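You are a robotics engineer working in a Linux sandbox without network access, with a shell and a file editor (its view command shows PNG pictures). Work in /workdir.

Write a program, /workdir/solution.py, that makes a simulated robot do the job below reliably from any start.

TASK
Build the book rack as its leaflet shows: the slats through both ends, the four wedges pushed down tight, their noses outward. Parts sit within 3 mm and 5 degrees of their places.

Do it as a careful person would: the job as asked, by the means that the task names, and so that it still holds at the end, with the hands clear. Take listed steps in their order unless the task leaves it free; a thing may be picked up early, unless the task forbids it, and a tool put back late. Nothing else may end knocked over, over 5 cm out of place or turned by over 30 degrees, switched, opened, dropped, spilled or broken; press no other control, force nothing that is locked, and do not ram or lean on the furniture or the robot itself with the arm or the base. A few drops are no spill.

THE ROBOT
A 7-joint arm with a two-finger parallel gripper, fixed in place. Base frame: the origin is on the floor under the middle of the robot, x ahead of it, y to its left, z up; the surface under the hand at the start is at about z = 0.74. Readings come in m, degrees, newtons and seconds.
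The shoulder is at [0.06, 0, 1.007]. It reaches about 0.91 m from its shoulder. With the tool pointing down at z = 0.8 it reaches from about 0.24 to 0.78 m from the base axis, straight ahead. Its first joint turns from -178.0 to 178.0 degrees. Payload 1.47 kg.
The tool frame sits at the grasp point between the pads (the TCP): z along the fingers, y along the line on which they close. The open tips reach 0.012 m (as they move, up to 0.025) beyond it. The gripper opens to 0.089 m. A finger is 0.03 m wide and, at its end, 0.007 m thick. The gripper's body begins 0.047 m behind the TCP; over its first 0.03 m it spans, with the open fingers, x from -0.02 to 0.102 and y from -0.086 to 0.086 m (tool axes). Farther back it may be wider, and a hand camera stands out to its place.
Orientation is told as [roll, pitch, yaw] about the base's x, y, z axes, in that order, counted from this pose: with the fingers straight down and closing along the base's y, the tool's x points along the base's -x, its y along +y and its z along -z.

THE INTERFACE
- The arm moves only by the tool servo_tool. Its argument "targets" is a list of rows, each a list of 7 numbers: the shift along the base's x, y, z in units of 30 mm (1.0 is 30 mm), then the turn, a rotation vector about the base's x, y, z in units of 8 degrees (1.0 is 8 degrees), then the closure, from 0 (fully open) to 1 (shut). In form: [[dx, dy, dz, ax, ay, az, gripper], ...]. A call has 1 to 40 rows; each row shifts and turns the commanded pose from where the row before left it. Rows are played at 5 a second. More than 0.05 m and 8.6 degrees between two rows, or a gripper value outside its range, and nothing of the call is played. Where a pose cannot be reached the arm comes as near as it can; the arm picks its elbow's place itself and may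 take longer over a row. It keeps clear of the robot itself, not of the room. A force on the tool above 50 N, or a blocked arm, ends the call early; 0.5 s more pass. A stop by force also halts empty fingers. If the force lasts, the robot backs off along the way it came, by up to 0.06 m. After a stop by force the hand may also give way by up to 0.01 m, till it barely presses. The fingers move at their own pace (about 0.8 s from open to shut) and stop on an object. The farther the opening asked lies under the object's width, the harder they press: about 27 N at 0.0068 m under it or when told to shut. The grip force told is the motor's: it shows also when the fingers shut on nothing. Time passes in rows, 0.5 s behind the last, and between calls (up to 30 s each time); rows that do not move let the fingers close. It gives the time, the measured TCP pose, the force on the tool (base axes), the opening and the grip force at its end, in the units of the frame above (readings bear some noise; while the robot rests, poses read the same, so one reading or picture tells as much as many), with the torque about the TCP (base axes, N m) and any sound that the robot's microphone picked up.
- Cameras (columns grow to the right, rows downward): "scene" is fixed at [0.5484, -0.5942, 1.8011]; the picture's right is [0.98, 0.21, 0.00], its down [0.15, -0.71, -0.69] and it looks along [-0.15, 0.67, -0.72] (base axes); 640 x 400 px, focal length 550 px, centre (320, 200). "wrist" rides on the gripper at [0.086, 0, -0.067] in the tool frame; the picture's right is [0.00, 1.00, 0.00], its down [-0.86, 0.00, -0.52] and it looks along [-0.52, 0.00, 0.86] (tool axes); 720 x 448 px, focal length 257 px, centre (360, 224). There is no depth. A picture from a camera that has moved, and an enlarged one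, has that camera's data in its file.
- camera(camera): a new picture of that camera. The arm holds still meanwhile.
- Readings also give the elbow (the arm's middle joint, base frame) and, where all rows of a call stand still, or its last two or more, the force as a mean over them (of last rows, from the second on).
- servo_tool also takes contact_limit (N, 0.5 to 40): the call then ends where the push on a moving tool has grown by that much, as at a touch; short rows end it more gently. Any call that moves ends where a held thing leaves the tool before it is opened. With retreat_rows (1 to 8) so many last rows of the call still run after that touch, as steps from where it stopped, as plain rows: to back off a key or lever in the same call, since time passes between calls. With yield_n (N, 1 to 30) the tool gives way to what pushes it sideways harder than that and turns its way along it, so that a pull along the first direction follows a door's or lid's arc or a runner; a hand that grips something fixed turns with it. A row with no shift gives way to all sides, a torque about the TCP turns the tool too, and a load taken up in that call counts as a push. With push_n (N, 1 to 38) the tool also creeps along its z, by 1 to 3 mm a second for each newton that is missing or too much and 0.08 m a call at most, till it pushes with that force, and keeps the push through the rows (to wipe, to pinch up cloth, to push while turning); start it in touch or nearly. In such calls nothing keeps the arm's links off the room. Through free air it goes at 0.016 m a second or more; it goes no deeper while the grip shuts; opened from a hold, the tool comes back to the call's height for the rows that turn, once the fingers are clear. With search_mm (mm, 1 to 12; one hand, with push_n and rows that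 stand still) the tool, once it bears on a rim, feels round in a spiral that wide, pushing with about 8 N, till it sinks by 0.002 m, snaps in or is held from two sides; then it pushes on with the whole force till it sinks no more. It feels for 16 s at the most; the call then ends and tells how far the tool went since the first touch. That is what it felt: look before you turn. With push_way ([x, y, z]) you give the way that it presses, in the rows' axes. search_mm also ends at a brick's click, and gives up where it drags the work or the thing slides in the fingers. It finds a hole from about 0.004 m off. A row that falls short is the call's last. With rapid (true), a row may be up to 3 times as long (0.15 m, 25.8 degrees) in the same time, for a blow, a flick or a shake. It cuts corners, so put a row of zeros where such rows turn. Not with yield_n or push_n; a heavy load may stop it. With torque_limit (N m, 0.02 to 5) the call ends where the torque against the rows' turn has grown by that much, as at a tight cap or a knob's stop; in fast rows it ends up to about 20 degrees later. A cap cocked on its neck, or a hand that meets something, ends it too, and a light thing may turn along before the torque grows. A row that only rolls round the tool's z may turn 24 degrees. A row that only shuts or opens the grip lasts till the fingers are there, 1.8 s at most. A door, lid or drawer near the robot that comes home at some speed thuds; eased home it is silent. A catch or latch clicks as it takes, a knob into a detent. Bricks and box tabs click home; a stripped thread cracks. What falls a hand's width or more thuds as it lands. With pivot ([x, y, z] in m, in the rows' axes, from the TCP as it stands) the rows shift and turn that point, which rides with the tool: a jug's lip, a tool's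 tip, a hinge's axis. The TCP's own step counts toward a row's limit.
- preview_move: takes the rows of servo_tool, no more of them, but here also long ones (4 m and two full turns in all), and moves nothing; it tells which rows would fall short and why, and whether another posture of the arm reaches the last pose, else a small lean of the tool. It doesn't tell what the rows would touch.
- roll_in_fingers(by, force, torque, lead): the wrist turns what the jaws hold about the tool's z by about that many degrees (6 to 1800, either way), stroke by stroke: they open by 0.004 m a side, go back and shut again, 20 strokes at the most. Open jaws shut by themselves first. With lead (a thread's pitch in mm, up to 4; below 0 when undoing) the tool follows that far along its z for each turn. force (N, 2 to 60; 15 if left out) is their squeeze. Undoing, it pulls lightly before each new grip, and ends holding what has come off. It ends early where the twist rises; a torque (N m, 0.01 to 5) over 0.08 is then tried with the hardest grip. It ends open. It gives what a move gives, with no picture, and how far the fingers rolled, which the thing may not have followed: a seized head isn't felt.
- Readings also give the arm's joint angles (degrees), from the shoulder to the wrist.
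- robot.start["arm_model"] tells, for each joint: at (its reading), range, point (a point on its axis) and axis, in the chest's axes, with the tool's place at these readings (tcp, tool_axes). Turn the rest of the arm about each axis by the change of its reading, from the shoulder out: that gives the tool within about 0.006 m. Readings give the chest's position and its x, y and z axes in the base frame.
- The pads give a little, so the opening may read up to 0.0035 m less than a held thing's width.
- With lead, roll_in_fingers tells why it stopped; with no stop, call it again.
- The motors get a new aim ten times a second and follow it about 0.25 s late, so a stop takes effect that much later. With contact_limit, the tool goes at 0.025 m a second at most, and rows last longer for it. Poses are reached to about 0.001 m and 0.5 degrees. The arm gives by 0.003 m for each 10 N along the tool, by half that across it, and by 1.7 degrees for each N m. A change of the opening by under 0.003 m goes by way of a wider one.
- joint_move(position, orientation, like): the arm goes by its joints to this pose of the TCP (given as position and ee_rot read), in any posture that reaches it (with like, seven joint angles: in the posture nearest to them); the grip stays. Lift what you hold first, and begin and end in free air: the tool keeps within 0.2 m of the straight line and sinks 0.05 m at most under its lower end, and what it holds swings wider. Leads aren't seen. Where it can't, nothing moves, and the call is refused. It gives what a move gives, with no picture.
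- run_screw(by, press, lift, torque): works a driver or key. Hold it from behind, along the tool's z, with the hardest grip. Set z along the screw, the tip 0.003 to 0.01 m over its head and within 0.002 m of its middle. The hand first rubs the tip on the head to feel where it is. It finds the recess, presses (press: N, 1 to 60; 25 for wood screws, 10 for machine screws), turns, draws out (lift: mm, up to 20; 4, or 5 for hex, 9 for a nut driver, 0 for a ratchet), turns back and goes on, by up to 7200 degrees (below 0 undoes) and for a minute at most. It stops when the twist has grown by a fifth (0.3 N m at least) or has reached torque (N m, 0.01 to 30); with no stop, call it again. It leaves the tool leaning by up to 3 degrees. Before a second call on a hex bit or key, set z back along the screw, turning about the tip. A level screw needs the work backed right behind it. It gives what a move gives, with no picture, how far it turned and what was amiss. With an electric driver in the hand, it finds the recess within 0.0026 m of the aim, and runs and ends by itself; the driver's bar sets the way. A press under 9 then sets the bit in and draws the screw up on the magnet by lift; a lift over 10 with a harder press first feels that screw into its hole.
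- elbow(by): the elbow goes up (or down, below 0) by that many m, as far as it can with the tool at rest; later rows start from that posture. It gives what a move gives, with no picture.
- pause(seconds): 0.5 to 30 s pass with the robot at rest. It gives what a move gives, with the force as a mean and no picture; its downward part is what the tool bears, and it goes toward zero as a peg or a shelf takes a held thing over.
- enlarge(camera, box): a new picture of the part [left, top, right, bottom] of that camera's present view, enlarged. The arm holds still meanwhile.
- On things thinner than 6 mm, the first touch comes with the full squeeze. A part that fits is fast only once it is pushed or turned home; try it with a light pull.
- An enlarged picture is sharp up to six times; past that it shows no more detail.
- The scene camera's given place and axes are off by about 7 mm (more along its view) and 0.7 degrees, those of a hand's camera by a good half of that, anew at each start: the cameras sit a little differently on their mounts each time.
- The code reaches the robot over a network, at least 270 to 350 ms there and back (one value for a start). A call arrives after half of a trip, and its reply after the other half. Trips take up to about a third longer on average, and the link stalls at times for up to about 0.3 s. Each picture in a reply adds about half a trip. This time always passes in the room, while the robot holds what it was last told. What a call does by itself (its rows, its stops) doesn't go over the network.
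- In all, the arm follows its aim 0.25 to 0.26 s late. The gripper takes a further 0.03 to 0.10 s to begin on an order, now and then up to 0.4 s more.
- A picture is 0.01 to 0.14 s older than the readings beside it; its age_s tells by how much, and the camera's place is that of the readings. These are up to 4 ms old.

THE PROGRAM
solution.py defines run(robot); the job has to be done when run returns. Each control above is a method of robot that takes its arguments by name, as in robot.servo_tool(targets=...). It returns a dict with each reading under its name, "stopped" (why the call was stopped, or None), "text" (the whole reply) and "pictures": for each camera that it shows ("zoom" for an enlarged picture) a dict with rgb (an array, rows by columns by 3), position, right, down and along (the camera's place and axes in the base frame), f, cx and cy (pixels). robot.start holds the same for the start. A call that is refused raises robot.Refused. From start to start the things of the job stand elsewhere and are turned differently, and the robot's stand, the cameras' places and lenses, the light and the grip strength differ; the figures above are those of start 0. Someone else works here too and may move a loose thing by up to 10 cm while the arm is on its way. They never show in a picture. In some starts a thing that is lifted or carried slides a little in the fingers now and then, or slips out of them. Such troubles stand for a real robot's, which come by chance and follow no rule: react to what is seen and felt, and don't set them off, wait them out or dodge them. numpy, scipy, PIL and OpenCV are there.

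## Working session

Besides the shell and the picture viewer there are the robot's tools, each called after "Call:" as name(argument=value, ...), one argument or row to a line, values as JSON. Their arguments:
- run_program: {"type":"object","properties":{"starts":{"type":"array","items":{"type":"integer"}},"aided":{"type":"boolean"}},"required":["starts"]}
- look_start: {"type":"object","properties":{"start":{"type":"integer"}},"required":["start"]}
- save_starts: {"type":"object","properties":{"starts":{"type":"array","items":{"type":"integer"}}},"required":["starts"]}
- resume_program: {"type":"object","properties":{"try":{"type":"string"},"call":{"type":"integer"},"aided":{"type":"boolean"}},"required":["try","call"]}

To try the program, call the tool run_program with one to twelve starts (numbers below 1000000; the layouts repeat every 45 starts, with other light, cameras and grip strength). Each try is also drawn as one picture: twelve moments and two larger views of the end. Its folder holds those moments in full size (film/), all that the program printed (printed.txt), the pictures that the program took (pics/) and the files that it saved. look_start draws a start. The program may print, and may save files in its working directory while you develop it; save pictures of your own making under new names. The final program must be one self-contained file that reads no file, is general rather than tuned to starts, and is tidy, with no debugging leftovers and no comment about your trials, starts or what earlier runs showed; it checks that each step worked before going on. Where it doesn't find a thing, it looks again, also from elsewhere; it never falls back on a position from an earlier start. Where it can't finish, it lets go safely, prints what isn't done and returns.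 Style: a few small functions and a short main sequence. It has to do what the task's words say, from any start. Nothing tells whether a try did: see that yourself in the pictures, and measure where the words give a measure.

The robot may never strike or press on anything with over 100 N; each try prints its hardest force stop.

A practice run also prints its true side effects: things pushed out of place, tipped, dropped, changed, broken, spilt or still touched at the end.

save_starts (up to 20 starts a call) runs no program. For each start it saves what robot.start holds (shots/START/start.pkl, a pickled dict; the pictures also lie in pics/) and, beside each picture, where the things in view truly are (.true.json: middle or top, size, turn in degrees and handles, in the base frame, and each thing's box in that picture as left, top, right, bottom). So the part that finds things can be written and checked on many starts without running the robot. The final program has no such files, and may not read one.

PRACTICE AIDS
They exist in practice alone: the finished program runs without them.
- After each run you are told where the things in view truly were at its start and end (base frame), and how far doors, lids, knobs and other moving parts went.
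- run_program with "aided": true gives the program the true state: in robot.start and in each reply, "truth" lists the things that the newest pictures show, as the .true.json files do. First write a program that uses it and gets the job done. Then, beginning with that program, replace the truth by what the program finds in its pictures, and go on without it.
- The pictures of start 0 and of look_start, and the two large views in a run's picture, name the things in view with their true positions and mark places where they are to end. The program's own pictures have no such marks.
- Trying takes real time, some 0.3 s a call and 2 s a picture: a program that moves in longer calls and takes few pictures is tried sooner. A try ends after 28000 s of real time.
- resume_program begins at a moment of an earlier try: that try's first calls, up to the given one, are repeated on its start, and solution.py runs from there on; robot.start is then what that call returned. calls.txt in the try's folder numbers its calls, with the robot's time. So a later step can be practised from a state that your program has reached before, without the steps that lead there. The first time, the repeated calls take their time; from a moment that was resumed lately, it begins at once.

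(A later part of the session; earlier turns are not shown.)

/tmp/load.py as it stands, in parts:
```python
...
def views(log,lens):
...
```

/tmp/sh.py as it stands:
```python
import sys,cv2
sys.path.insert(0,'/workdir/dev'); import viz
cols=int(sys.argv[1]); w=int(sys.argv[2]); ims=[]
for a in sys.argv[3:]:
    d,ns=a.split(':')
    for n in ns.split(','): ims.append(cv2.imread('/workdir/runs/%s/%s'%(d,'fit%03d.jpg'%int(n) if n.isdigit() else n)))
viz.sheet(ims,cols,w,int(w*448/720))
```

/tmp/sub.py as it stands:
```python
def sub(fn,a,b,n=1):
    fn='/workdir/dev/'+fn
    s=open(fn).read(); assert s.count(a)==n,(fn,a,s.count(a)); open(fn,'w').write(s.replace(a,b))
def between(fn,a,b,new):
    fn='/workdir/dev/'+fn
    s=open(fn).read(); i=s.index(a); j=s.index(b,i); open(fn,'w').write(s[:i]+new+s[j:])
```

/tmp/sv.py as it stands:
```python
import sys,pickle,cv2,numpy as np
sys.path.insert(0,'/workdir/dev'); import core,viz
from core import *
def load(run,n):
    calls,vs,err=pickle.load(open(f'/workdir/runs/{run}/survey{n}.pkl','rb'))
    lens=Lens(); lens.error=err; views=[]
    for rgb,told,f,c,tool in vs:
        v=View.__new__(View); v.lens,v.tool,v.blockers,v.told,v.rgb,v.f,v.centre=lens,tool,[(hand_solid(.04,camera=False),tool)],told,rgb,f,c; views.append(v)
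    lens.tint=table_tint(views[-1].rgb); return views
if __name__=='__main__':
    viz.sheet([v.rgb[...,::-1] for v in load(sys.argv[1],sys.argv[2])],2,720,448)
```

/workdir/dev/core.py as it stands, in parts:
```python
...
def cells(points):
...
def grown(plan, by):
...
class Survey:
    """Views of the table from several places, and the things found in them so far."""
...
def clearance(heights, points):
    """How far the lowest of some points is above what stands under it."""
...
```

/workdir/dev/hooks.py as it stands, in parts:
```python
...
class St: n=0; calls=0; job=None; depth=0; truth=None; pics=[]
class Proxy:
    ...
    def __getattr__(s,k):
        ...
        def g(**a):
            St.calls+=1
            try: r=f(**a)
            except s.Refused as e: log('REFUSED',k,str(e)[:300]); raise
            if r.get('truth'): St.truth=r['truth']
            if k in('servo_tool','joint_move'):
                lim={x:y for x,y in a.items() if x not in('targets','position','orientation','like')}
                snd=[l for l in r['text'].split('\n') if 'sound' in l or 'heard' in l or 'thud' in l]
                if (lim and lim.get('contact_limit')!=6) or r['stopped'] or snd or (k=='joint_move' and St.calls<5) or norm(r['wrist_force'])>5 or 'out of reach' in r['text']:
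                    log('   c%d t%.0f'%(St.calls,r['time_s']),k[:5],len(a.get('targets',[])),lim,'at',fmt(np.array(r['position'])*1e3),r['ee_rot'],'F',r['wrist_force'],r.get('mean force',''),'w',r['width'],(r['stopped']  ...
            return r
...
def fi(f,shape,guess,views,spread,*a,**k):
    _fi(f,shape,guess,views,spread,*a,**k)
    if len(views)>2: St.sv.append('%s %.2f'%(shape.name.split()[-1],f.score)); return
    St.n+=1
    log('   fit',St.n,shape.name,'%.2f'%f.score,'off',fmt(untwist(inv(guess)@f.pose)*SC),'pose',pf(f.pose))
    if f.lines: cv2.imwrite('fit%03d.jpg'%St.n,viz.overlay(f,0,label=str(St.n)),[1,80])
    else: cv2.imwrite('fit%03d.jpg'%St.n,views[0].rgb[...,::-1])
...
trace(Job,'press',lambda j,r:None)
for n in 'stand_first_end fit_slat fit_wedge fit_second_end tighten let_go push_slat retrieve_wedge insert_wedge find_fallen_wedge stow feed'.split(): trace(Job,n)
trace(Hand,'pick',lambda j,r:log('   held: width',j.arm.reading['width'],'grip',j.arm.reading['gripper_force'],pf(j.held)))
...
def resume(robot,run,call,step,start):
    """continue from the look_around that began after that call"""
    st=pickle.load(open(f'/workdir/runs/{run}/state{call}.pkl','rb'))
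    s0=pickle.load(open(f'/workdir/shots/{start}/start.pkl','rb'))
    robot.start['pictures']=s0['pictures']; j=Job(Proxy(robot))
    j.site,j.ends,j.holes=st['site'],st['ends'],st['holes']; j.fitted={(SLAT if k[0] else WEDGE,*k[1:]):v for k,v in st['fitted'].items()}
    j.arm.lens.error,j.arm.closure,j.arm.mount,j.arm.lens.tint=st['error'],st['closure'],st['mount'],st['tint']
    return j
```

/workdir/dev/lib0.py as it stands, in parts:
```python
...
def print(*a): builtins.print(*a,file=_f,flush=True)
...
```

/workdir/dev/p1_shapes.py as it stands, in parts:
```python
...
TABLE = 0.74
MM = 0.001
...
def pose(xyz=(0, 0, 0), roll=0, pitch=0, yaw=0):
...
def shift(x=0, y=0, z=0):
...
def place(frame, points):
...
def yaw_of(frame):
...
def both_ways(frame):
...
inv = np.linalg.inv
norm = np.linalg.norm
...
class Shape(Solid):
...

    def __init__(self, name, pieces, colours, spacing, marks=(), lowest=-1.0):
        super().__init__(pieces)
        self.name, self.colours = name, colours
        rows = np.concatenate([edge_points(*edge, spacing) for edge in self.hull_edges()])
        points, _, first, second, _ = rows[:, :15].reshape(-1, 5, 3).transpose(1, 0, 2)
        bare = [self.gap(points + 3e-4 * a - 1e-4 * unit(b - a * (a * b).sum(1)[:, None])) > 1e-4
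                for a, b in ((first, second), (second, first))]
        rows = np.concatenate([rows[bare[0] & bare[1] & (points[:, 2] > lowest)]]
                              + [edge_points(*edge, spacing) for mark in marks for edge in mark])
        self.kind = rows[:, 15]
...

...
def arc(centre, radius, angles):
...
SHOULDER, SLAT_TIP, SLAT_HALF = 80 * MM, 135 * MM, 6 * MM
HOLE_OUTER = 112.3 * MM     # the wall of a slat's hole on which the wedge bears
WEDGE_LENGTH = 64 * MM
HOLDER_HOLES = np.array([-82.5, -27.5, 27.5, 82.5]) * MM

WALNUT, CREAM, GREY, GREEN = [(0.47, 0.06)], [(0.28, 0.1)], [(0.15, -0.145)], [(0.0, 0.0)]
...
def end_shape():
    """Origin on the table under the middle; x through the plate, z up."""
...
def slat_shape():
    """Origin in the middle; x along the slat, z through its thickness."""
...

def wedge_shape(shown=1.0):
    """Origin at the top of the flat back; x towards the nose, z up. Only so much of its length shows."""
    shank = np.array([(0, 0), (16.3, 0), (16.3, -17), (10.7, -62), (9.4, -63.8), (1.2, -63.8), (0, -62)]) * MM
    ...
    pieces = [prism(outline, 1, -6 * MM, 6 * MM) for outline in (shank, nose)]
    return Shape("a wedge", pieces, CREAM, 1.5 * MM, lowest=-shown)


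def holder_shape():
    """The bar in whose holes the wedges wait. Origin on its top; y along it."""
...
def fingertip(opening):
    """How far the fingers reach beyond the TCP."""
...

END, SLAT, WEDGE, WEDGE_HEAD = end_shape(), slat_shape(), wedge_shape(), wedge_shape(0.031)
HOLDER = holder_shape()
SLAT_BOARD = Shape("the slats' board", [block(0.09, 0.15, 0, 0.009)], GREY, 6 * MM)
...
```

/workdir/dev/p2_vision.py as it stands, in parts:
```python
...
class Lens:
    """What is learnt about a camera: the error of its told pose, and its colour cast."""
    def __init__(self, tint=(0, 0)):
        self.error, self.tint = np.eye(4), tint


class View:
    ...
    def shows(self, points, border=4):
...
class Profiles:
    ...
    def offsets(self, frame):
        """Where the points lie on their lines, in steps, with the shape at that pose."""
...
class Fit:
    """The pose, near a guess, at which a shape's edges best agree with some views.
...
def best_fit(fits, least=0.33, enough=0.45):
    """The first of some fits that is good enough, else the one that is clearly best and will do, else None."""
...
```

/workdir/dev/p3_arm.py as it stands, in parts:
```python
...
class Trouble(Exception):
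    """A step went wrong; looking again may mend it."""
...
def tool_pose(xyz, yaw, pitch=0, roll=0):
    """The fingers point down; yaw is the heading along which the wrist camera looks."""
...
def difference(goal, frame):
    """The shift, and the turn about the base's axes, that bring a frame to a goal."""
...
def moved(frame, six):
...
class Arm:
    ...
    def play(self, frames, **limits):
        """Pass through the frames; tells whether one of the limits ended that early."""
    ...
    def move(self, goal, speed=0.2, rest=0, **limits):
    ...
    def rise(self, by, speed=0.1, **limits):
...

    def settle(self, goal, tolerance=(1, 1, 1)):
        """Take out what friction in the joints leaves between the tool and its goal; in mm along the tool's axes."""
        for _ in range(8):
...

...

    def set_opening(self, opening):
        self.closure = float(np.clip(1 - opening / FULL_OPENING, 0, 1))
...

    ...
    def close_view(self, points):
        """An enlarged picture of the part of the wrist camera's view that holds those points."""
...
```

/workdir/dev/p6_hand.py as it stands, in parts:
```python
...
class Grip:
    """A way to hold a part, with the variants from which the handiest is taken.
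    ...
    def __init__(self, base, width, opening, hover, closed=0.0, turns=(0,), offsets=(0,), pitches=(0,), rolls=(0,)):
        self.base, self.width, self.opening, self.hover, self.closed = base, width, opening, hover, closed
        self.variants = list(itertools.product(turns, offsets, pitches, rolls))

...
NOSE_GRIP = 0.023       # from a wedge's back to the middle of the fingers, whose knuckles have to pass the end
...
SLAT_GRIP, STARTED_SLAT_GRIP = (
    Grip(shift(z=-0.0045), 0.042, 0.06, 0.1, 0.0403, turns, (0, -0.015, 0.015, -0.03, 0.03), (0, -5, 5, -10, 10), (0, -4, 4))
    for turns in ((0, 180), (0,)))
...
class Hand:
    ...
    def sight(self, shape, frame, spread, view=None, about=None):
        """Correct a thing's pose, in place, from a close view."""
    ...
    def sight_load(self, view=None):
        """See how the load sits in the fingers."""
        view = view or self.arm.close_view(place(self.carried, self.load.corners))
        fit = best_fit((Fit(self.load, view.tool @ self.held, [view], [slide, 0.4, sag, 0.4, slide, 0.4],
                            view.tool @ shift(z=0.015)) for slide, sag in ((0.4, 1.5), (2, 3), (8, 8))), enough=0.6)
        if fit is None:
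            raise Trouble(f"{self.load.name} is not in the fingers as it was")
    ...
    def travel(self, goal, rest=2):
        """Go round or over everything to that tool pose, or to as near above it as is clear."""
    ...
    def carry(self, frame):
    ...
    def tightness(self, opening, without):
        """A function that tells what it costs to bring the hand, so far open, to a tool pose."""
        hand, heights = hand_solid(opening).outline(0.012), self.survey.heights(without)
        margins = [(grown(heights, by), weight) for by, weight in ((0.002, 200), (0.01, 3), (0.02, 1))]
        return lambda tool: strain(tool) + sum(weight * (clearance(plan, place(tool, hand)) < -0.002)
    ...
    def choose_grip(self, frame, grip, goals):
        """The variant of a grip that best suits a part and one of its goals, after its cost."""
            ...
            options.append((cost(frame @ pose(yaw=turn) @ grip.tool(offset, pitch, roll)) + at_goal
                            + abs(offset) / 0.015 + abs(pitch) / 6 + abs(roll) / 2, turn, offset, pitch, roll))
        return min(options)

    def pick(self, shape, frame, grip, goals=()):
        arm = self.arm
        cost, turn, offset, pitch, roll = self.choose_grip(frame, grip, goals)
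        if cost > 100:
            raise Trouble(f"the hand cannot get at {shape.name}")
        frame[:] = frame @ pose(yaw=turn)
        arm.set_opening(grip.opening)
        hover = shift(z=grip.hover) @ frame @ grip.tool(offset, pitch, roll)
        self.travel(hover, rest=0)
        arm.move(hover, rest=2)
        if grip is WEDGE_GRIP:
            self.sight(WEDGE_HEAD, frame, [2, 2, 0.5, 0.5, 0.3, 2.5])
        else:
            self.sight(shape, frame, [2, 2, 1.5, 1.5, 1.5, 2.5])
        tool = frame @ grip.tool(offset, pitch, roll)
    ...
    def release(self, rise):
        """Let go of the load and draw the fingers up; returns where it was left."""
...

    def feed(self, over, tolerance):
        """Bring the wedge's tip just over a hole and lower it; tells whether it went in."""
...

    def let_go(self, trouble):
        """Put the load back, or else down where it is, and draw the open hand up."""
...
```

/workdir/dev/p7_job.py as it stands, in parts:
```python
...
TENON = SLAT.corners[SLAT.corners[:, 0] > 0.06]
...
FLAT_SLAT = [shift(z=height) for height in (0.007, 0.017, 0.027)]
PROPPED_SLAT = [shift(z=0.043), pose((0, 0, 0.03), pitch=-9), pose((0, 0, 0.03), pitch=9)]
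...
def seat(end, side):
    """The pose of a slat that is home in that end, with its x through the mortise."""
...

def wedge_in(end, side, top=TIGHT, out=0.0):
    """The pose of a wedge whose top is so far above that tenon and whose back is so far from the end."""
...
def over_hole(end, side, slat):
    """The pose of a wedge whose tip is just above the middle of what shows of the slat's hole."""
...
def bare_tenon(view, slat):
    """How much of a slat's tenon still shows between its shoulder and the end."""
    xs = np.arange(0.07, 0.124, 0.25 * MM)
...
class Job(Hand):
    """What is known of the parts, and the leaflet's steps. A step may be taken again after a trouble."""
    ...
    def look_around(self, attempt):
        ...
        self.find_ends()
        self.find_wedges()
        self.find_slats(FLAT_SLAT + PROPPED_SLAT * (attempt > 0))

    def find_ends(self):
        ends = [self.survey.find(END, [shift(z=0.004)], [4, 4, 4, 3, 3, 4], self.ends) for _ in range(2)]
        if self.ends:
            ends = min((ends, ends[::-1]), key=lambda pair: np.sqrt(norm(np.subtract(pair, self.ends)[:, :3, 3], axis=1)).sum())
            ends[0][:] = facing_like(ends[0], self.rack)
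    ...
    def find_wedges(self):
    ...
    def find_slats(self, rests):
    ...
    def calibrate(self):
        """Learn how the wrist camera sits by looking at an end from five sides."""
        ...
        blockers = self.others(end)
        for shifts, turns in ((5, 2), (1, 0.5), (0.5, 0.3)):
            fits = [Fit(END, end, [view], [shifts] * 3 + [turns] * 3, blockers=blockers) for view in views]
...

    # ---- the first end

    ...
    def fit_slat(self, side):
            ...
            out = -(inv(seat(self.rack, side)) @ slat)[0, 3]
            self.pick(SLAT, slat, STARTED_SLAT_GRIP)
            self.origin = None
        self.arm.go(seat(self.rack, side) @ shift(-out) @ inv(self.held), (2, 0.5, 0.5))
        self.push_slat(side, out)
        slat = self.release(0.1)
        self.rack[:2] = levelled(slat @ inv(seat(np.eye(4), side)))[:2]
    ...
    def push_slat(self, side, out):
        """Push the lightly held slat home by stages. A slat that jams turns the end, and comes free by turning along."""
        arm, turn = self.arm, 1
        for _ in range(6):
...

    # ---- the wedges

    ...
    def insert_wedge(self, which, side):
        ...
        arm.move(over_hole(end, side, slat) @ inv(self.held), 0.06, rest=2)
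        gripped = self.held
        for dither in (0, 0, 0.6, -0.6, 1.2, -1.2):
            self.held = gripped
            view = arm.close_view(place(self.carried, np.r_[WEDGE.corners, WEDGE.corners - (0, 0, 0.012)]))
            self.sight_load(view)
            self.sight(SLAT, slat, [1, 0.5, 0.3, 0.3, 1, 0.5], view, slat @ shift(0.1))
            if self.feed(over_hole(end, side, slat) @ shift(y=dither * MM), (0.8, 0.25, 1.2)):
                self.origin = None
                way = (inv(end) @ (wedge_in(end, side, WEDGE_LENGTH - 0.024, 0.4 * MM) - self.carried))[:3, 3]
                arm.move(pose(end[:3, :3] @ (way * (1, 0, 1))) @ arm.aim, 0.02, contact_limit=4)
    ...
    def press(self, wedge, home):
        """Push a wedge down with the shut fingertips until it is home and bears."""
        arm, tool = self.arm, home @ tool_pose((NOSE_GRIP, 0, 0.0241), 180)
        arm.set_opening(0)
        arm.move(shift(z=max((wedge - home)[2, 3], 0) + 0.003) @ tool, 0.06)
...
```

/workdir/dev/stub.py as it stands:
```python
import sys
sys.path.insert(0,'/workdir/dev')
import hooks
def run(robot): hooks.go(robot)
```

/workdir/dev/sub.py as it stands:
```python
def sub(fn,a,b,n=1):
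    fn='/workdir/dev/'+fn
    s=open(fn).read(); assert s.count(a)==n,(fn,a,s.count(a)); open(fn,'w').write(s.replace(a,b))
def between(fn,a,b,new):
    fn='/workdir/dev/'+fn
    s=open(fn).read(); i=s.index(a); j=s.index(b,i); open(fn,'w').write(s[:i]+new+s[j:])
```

```bash
cd /workdir; cut -c1-260 runs/035*/exp.txt
```

```text
A dy -1.6 touch [ 0.1 -0.3 -0. ] after [-1.1  1.3 28.2] [0.2, 0.2, 0.7] 8.9s stopped in row 2: it sank and bears again, or is held from two sides; the commanded pose is now the measured one
time_s: 645.3
position: [0.4926, 0.4659, 0.8262]
ee_rot: [0.9, -0.4, -162.3]
wrist_force: [0.2, 0.2, 0.7]
mean force: [-0.17, 0.03, 0.42]
ft_torque: [0.0, -0.01, -0.02]
width: 0.012
gripper_force: 27.9
joint angles: [42.8, 41.4, 6.1, 81.2, -5.4, 58.5, 32.6]
elbow: [0.2252, 0.1624, 1.1924]
joints allow a turn about the tool's z of: [160.0, -230.0]
the tool went since the first touch: [-0.0007, -0.0027, -0.0281]
chest position: [0.0001, -0.0001, 1.0068]
chest axes: [[1.0, 0.0, 0.0], [0.0, 1.0, 0.0], [0.0, 0.0, 1.0]]
stopped in row 2: it sank and bears again, or is held from two sides; the comman
A dy 1.0 direct [0. 2. 6.]
A dy 1.1 touch [0.3 3.  0. ] after [ 0.1  1.5 25.6] [-0.4, -1.0, 0.5] 8.7s stopped in row 2: it sank and bears again, or is held from two sides; the commanded pose is now the measured one
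A dy 1.2 touch [-0.3  2.4  0.2] after [-0.7  0.8 27.2] [0.4, 0.1, 0.7] 8.7s stopped in row 2: it sank and bears again, or is held from two sides; the commanded pose is now the measured one
A dy -1.2 touch [-1.  -0.5 -0.1] after [ 0.5  1.7 24.5] [0.2, 0.5, 0.5] 12.2s stopped in row 2: it sank and bears again, or is held from two sides; the commanded pose is now the measured one
A dy 1.3 touch [0.3 2.6 0.5] after [ 0.1  1.6 26.9] [-1.1, 0.0, 0.1] 7.3s stopped in row 2: it sank and bears again, or is held from two sides; the commanded pose is now the measured one
A dy -1.4 touch [ 0.2  0.8 -1.1] after [ -1.1  -0.6 -74.7] [0.5, 0.3, 0.0] 17.1s None
A dy -1.3 touch [ 0.2  0.1 -1. ] after [-1.2 -2.1 -0.3] [-0.8, -1.8, 3.1] 17.6s None
A dy 1.5 touch [-0.4  3.5 -0.8] after [-2.3  1.  -0.7] [-0.6, -0.3, 0.2] 17.2s None
B dy -1.1 touch [ 0.   0.5 -0.8] after [ 0.1 -0.8 -0.6] [-0.1, -0.8, 2.7] 17.6s None
time_s: 800.0
position: [0.4932, 0.4688, 0.855]
ee_rot: [0.9, -0.5, -162.0]
wrist_force: [-0.1, -0.8, 2.7]
mean force: [-0.11, -0.03, 1.04]
ft_torque: [-0.1, 0.03, 0.03]
width: 0.012
gripper_force: 28.0
joint angles: [42.2, 40.2, 7.3, 78.5, -5.9, 62.6, 32.6]
elbow: [0.2265, 0.157, 1.1984]
joints allow a turn about the tool's z of: [160.0, -230.0]
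the tool went since the first touch: [-0.0003, 0.0014, -0.0002]
chest position: [0.0001, -0.0002, 1.0068]
chest axes: [[1.0, 0.0, 0.0], [0.0, 1.0, 0.0001], [0.0, -0.0001, 1.0]]
B dy -1.0 touch [-0.7  0.2 -0.6] after [-1.  -0.4 -0.6] [-0.3, -0.1, 1.3] 17.2s None
B dy -1.2 touch [-0.   0.1 -0.8] after [ 2.7  0.5 -0.6] [-0.6, 0.1, 0.8] 17.6s None
B dy 1.1 touch [ 0.4  2.  -0.7] after [ 2.3  4.3 -0.6] [-0.2, 0.2, 0.1] 17.7s None
B dy -1.4 touch [-0.2  0.4 -0.6] after [-2.8  0.1 -0.6] [-1.0, -0.6, 1.9] 17.7s None
B dy -1.2 touch [-0.3  0.2 -1. ] after [ 1.2  0.1 -0.7] [-0.1, -0.2, 0.5] 17.6s None
B dy -1.6 touch [ 0.6 -0.3 -0.5] after [-0.8  7.5 -1.1] [0.2, -0.3, 0.0] 13.8s None
B dy 1.4 touch [ 0.2  2.6 -0.8] after [-3.4  3.1 -0.1] [0.3, -0.4, 0.9] 17.0s None
B dy 1.3 touch [-0.2  2.8 -0.5] after [ 1.1  2.5 -0.4] [-1.1, 0.7, -1.1] 17.0s None
```

```bash
cd /workdir/runs; cp ../dev/stub.py ../solution.py; grep -n -E "fit 13[0-3] |fit 14[6-9] |fit 15[0-4] " 033_start8/log.txt | cut -c1-130; rm -f /tmp/m.png; python3 /tmp/sh.py 3 560 033_start8:134,135,136,139,141,145
```

```text
307:   fit 130 a wedge 0.25 off [-0.1 -0.2 0.3 0.2 0. -0.3] pose [485.2 395.3 827.2 -0.3 0.4 18.8]
308:   fit 131 a wedge 0.21 off [-0.2 -0.4 1.9 -0.1 0. -0.2] pose [485.1 395.2 838.8 -0.6 0.4 18.8]
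309:   fit 132 a wedge 0.18 off [-0.3 -0.2 1.5 0. -0. 0. ] pose [485. 395.5 848.4 -0.4 0.3 19.1]
313:   fit 133 a wedge 0.59 off [-1.6 -0.8 -0.2 -0. 0. -0.2] pose [703.4 242.8 815.2 -0. -0.7 -43.9]
336:   fit 146 a wedge 0.44 off [ 0.1 0.3 -0. 0.1 -0.4 -0. ] pose [703.2 242.1 858.7 0.1 -1.5 -43.8]
337:   fit 147 a wedge 0.45 off [ 0.1 0.3 -0. 0.1 -0.5 -0. ] pose [703.1 242.2 858.7 0.2 -1.5 -43.8]
338:   fit 148 a wedge 0.44 off [ 2.4 0.3 1.4 0.2 0.8 -0. ] pose [704.8 240.6 860.2 0.2 -0.2 -43.8]
371:   fit 149 an end 0.61 off [ 0.5 0.5 -0. -0.1 -0. 0.6] pose [ 463. 420.9 741.8 0.5 -0.3 -162.1]
372:   fit 150 a wedge 0.25 off [ 0.2 -0.4 -1. 0.1 0. -0.1] pose [481.7 392.6 825.8 -0.4 0.3 17.8]
373:   fit 151 a wedge 0.19 off [-0.2 -0.5 1.1 -0.1 0. -0.2] pose [481.3 392.4 837.9 -0.6 0.3 17.7]
374:   fit 152 a wedge 0.16 off [-0.3 -0. 0.7 0.1 -0. 0. ] pose [481.1 392.9 847.5 -0.4 0.2 17.9]
378:   fit 153 a wedge 0.60 off [-1.6 -0.9 0. -0.2 0. -0. ] pose [700.2 243.4 815.1 -0.2 -0.7 -43.3]
382:   fit 154 a wedge 0.55 off [-0. 0. 0.4 -0.6 -0.2 0.1] pose [510.3 403.1 896.5 -0.9 0.2 17.7]
```

View /tmp/m.png

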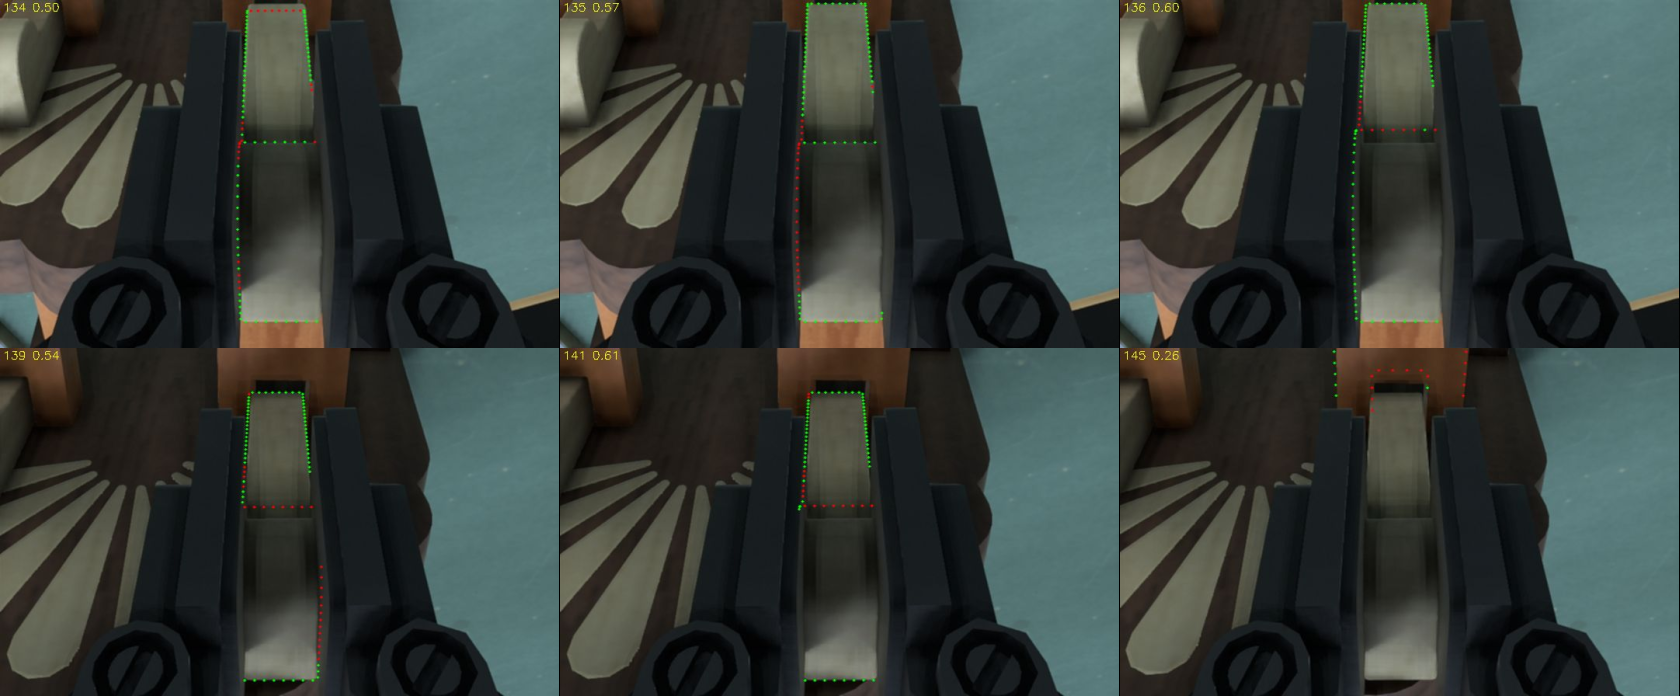

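```bash
cd /workdir/dev; python3 - <<'E'
from sub import *
# shapes
sub('p1_shapes.py','''    def __init__(self, name, pieces, colours, spacing, marks=(), lowest=-1.0):''','''    def __init__(self, name, pieces, colours, spacing, marks=(), lowest=-1.0, pinched=1.0):
        """Nothing shows below the level `lowest`; above the level `pinched` only edges along y do."""''')
sub('p1_shapes.py','''        points, _, first, second, _ = rows''','''        points, along, first, second, _ = rows''')
sub('p1_shapes.py','''        rows = np.concatenate([rows[bare[0] & bare[1] & (points[:, 2] > lowest)]]''','''        shown = (points[:, 2] > lowest) & ((points[:, 2] < pinched) | (np.abs(along[:, 1]) > 0.9))
        rows = np.concatenate([rows[bare[0] & bare[1] & shown]]''')
sub('p1_shapes.py','''def wedge_shape(shown=1.0):
    """Origin at the top of the flat back; x towards the nose, z up. Only so much of its length shows."""''','''def wedge_shape(**hidden):
    """Origin at the top of the flat back; x towards the nose, z up."""''')
sub('p1_shapes.py',"1.5 * MM, lowest=-shown)","1.5 * MM, **hidden)")
sub('p1_shapes.py','''END, SLAT, WEDGE, WEDGE_HEAD = end_shape(), slat_shape(), wedge_shape(), wedge_shape(0.031)
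HOLDER = holder_shape()''','''END, SLAT, WEDGE, HOLDER = end_shape(), slat_shape(), wedge_shape(), holder_shape()
WEDGE_HEAD, HELD_WEDGE = wedge_shape(lowest=-0.031), wedge_shape(pinched=-0.04)''')
sub('p1_shapes.py','''WEDGE_LENGTH = 64 * MM
''','''WEDGE_LENGTH = 64 * MM
WEDGE_TIP = (5 * MM, 0, -WEDGE_LENGTH)
''')
sub('p2_vision.py','''        self.error, self.tint = np.eye(4), tint
''','''        self.error, self.tint, self.calibrated = np.eye(4), tint, False
''')
# arm
between('p3_arm.py',"    def settle(","    def set_opening",'''    def settle(self, goal, tolerance=(1, 1, 1), tip=(0, 0, 0)):
        """Take out what friction in the joints leaves between a point that rides on the tool and its goal.

        The tolerance is in mm along the tool's axes.
        """
        for attempt in range(9):
            error, miss = difference(goal, self.tool), place(goal, tip) - place(self.tool, tip)
            if norm(error[3:]) > 0.6 and attempt < 2:
                self.play([moved(self.aim, error * np.repeat([0.6, 1], 3))])
            elif (np.abs(miss @ goal[:3, :3]) > np.array(tolerance) * MM).any():
                self.play([pose(0.6 * miss) @ self.aim])
            else:
                return

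    def go(self, goal, *precision):
        self.move(goal, 0.06)
        self.settle(goal, *precision)

''')
# hand
sub('p6_hand.py','''    Grip(shift(z=-0.0045), 0.042, 0.06, 0.1, 0.0403, turns, (0, -0.015, 0.015, -0.03, 0.03), (0, -5, 5, -10, 10), (0, -4, 4))''',
'''    Grip(shift(z=-0.0045), 0.042, 0.054, 0.1, 0.0403, turns, (0.015, 0, -0.015, 0.03, -0.03), (0, -5, 5, -10, 10), (0, -4, 4))''')
sub('p6_hand.py',"        self.variants = list(","        self.offset = offsets[0]\n        self.variants = list(")
sub('p6_hand.py',"+ abs(offset) / 0.015 + abs(pitch)","+ abs(offset - grip.offset) / 0.015 + 2 * (abs(offset) > 0.02)\n                            + abs(pitch)")
between('p6_hand.py',"        fit = best_fit((Fit(self.load","        if fit is None",'''        shape, pivot = HELD_WEDGE if self.load is WEDGE else self.load, view.tool @ shift(z=0.015)
        fit = best_fit((Fit(shape, view.tool @ self.held, [view], [slide, 0.4, 1.5 * slide, 0.4, slide, 0.4], pivot)
                        for slide in (1, 3, 8)), enough=0.5)
''')
sub('p6_hand.py','''        margins = [(grown(heights, by), weight) for by, weight in ((0.002, 200), (0.01, 3), (0.02, 1))]''',
'''        heights += 0.004 * (heights > min((frame[2, 3] for frame in without), default=2) - TABLE - 0.002)
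        margins = [(grown(heights, by), weight) for by, weight in ((0, 200), (0.01, 3), (0.02, 1))]''')
sub('p6_hand.py','''    def pick(self, shape, frame, grip, goals=()):
        arm = self.arm
''','''    def drag(self, slat):
        """Draw a slat that leaves the fingers no room aside, pressing on it with the shut fingertips."""
        heights, options = self.survey.heights([slat]), []
        to_press, to_grip = (self.tightness(opening, [slat]) for opening in (0, SLAT_GRIP.opening))
        tool = min((way @ tool_pose((0, 0, SLAT_HALF + fingertip(0)), 0) for way in both_ways(slat)), key=to_press)
        for length, angle in itertools.product((0.02, 0.035, 0.05), range(0, 360, 30)):
            step = np.r_[arc((0, 0), length, [yaw_of(slat) + angle])[0], 0]
            swept = place(slat, SLAT.cloud) + step * np.array([0.5, 1])[:, None, None]
            bumps = (clearance(heights, swept) < -0.003).any() or self.survey.table[cells(swept)].mean() < 0.9
            room = min(to_grip(pose(step) @ way @ SLAT_GRIP.tool()) for way in both_ways(slat))
            options.append((200 * bumps + room + to_press(pose(step) @ tool) + 30 * length, tuple(step)))
        cost, step = min(options)
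        if cost + to_press(tool) > 100:
            raise Trouble("the hand cannot get at a slat")
        self.arm.set_opening(0)
        self.travel(shift(z=0.006) @ tool)
        self.arm.move(shift(z=0.006) @ tool, 0.1)
        self.arm.rise(-0.012, 0.02, contact_limit=3)
        self.arm.move(pose(step) @ self.arm.aim, 0.03, push_n=6)
        self.arm.rise(0.05)
        slat[:3, 3] += step

    def pick(self, shape, frame, grip, goals=()):
        arm = self.arm
        if grip is SLAT_GRIP and self.choose_grip(frame, grip, [])[0] > 100:
            self.drag(frame)
''')
between('p6_hand.py',"    def feed(","    def let_go",'''    def feed(self, over):
        """Lower the wedge into the hole under that pose, feeling along the rim if need be; tells whether it went in."""
        arm, tip = self.arm, place(self.held, WEDGE_TIP)

        def off():
            return place(inv(over) @ arm.tool, tip) - WEDGE_TIP

        arm.settle(over @ inv(self.held), (0.8, 0.3, 1.2), tip)
        for reach in np.array([1.5, 1.5, 2.5, 2.5, 0]) * MM:
            arm.rise(-0.014 - off()[2], 0.02, contact_limit=3)
            _, aside, height = off()
            if height < -0.009:
                return True
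            if reach:
                across = -(aside + np.copysign(reach, aside)) * over[:3, 1]
                arm.move(pose(across) @ arm.aim, 0.003, push_n=2, push_way=[0, 0, -1])
        arm.move(over @ inv(self.held), 0.04, rest=1)
        return False

    def stow(self, goal):
        """Stand the wedge in a hole of the holder."""
        over = goal @ shift(z=0.033)
        self.carry(over)
        self.arm.move(over @ inv(self.held), 0.06)
        for aside in np.array([(0, 0), (2, 0), (-2, 0), (0, 3), (0, -3)]) * MM:
            if self.feed(over @ shift(*aside)):
                self.arm.rise((goal - self.carried)[2, 3] + 0.01, 0.02, contact_limit=3)
                return self.release(0.04)
        raise Trouble("the wedge does not go into the holder")

''')
# job
sub('p7_job.py','''        self.find_wedges()
        self.find_slats(FLAT_SLAT + PROPPED_SLAT * (attempt > 0))
''','''        try:
            self.find_wedges()
            self.find_slats(FLAT_SLAT + PROPPED_SLAT * (attempt > 0))
        except Trouble:
            if arm.lens.calibrated:
                raise
''')
between('p7_job.py',"        for shifts, turns in ((5, 2)","    # ---- the first end",'''        for spreads, turn, needed in (((5, 8, 11), 2, 3), ((1, 3, 6), 0.5, 4), ((0.5,), 0.3, 4)):
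            fits = [best_fit((Fit(END, end, [view], [spread] * 3 + [turn] * 3, blockers=blockers) for spread in spreads),
                             least=0.4, enough=0.5) for view in views]
            fits = [fit for fit in fits if fit]
            if len(fits) < needed:
                self.arm.lens.error = np.eye(4)
                raise Trouble("an end is not where it was")
            end = calibrate(self.arm.lens, fits)
        self.arm.lens.calibrated = True

''')
sub('p7_job.py','''            self.pick(SLAT, slat, STARTED_SLAT_GRIP)
            self.origin = None
        self.arm.go(seat(self.rack, side) @ shift(-out) @ inv(self.held), (2, 0.5, 0.5))
''','''            self.pick(SLAT, slat, STARTED_SLAT_GRIP)
        self.origin = None
        start = turned_in(seat(self.rack, side) @ shift(-out), out, 0.7 * side)
        self.arm.go(start @ inv(self.held), (2, 0.4, 0.4), place(self.held, (SLAT_TIP - 0.01, 0, 0)))
''')
between('p7_job.py',"        arm, turn = self.arm, 1","    # ---- the wedges",'''        arm = self.arm
        for _ in range(5):
            step = out + 0.003 if out < 0.02 else max(out - 0.028, 0.013)
            arm.move(arm.aim @ self.held @ shift(step) @ inv(self.held), 0.03, rest=1)
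            self.sight_load()
            expected = out - step
            out = max(bare_tenon(arm.close_view(place(self.carried, TENON)), self.carried), expected)
            if out < 0.004:
                return
            if out > expected + 0.006:
                arm.move(turned_in(arm.aim @ self.held, out, 2 * side) @ inv(self.held), 0.03)

''')
sub('p7_job.py','''def wedge_in(''','''def turned_in(slat, out, angle):
    """A slat that is so far from home, turned about the place where it goes through the end."""
    pivot = shift(SHOULDER + out)
    return slat @ pivot @ pose(yaw=angle) @ inv(pivot)


def wedge_in(''')
sub('p7_job.py',"between its shoulder and the end.\"\"\"","between its shoulder and the end; 0 where that can't be seen.\"\"\"")
between('p7_job.py',"        gripped = self.held","                self.origin = None\n                way",'''        gripped = self.held
        for outwards in np.array([0, 0, 1]) * MM:
            self.held = gripped
            view = arm.close_view(place(self.carried, np.r_[WEDGE.corners, WEDGE.corners - (0, 0, 0.015)]))
            self.sight_load(view)
            with contextlib.suppress(Trouble):
                self.sight(SLAT, slat, [1, 1, 0.3, 0.3, 1, 0.5], view, slat @ shift(0.1))
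            if self.feed(over_hole(end, side, slat) @ shift(outwards)):
''')
sub('p7_job.py','''        arm, tool = self.arm, home @ tool_pose((NOSE_GRIP, 0, 0.0241), 180)
''','''        arm, tool = self.arm, home @ tool_pose((NOSE_GRIP, (inv(home) @ wedge)[1, 3], 0.0241), 180)
''')
# hooks
sub('hooks.py',"insert_wedge find_fallen_wedge stow feed'","insert_wedge find_fallen_wedge stow feed drag'")
sub('hooks.py',"    if f.lines: cv2.imwrite(","    if shape is HELD_WEDGE: v=views[0]; pickle.dump((cv2.imencode('.jpg',v.rgb,[1,95])[1],v.told,v.f,v.centre,v.tool,v.lens.error,v.lens.tint,guess),open('held%03d.pkl'%St.n,'wb'))\n    if f.lines: cv2.imwrite(")
sub('hooks.py',"    return j","    j.arm.lens.calibrated=True\n    return j")
sub('hooks.py',"lim={x:y for x,y in a.items() if x not in('targets','position','orientation','like')}","lim={x[:4]:y for x,y in a.items() if x not in('targets','position','orientation','like','push_way')}")
sub('hooks.py',"lim.get('contact_limit')!=6","lim.get('cont')!=6")
E
python3 build.py; cat > /tmp/t5.py <<'E'
import sys; sys.path.insert(0,'/tmp')
from sv import *
import time
class A:
    def __init__(s): s.lens=Lens(); s.aim=s.tool=tool_pose((.4,.3,1.09),-135); s.reading={'width':.04}
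    def __getattr__(s,k): return lambda *a,**kw: print('  arm',k,[np.round(x[:3,3],3) if getattr(x,'shape',0)==(4,4) else x for x in a if getattr(x,'ndim',0)!=2 or x.shape==(4,4)],kw)
def job(run,n):
    j=Job.__new__(Job); j.arm=A(); j.load=None; j.site=None; j.ends=[]; j.fitted={}; j.holes={y: pose((-0.0073, y, 0.035), pitch=-0.7) for y in HOLDER_HOLES}
    j.survey=Survey(load(run,n)); j.find_ends(); j.find_wedges(); return j
if __name__=='__main__':
    print(len(HELD_WEDGE.points),len(WEDGE.points))
    j=job('033_start7',36); j.find_slats(FLAT_SLAT)
    for s in j.slats: print(s[:3,3],j.choose_grip(s,SLAT_GRIP,[]))
    t=time.time(); j.drag(j.slats[0]); print(j.slats[0][:3,3],j.choose_grip(j.slats[0],SLAT_GRIP,[]),time.time()-t)
E
python3 /tmp/t5.py
```

```text
186 326
[0.28248686 0.44984725 0.74708357] (np.float64(204.0), 180, 0.015, 0, 0)
[0.20403736 0.59325423 0.76807723] (np.float64(0.0), 180, 0.015, 0, 0)
  arm set_opening [0] {}
  arm follow [0.22, 2] {}
  arm move [array([0.282, 0.45 , 0.783]), 0.1] {}
  arm rise [-0.012, 0.02] {'contact_limit': 3}
  arm move [array([0.424, 0.275, 1.09 ]), 0.03] {'push_n': 6}
  arm rise [0.05] {}
[0.3066799  0.42455502 0.74708357] (np.float64(0.0), 180, 0.015, 0, 0) 0.26321887969970703
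```

```bash
cd /workdir; cat solution.py
nohup sh -c 'for i in $(seq 50); do free -m | sed -n 2p; sleep 30; done' > /tmp/mon.txt 2>&1 &
```

```text
import sys
sys.path.insert(0,'/workdir/dev')
import hooks
def run(robot): hooks.go(robot)
```

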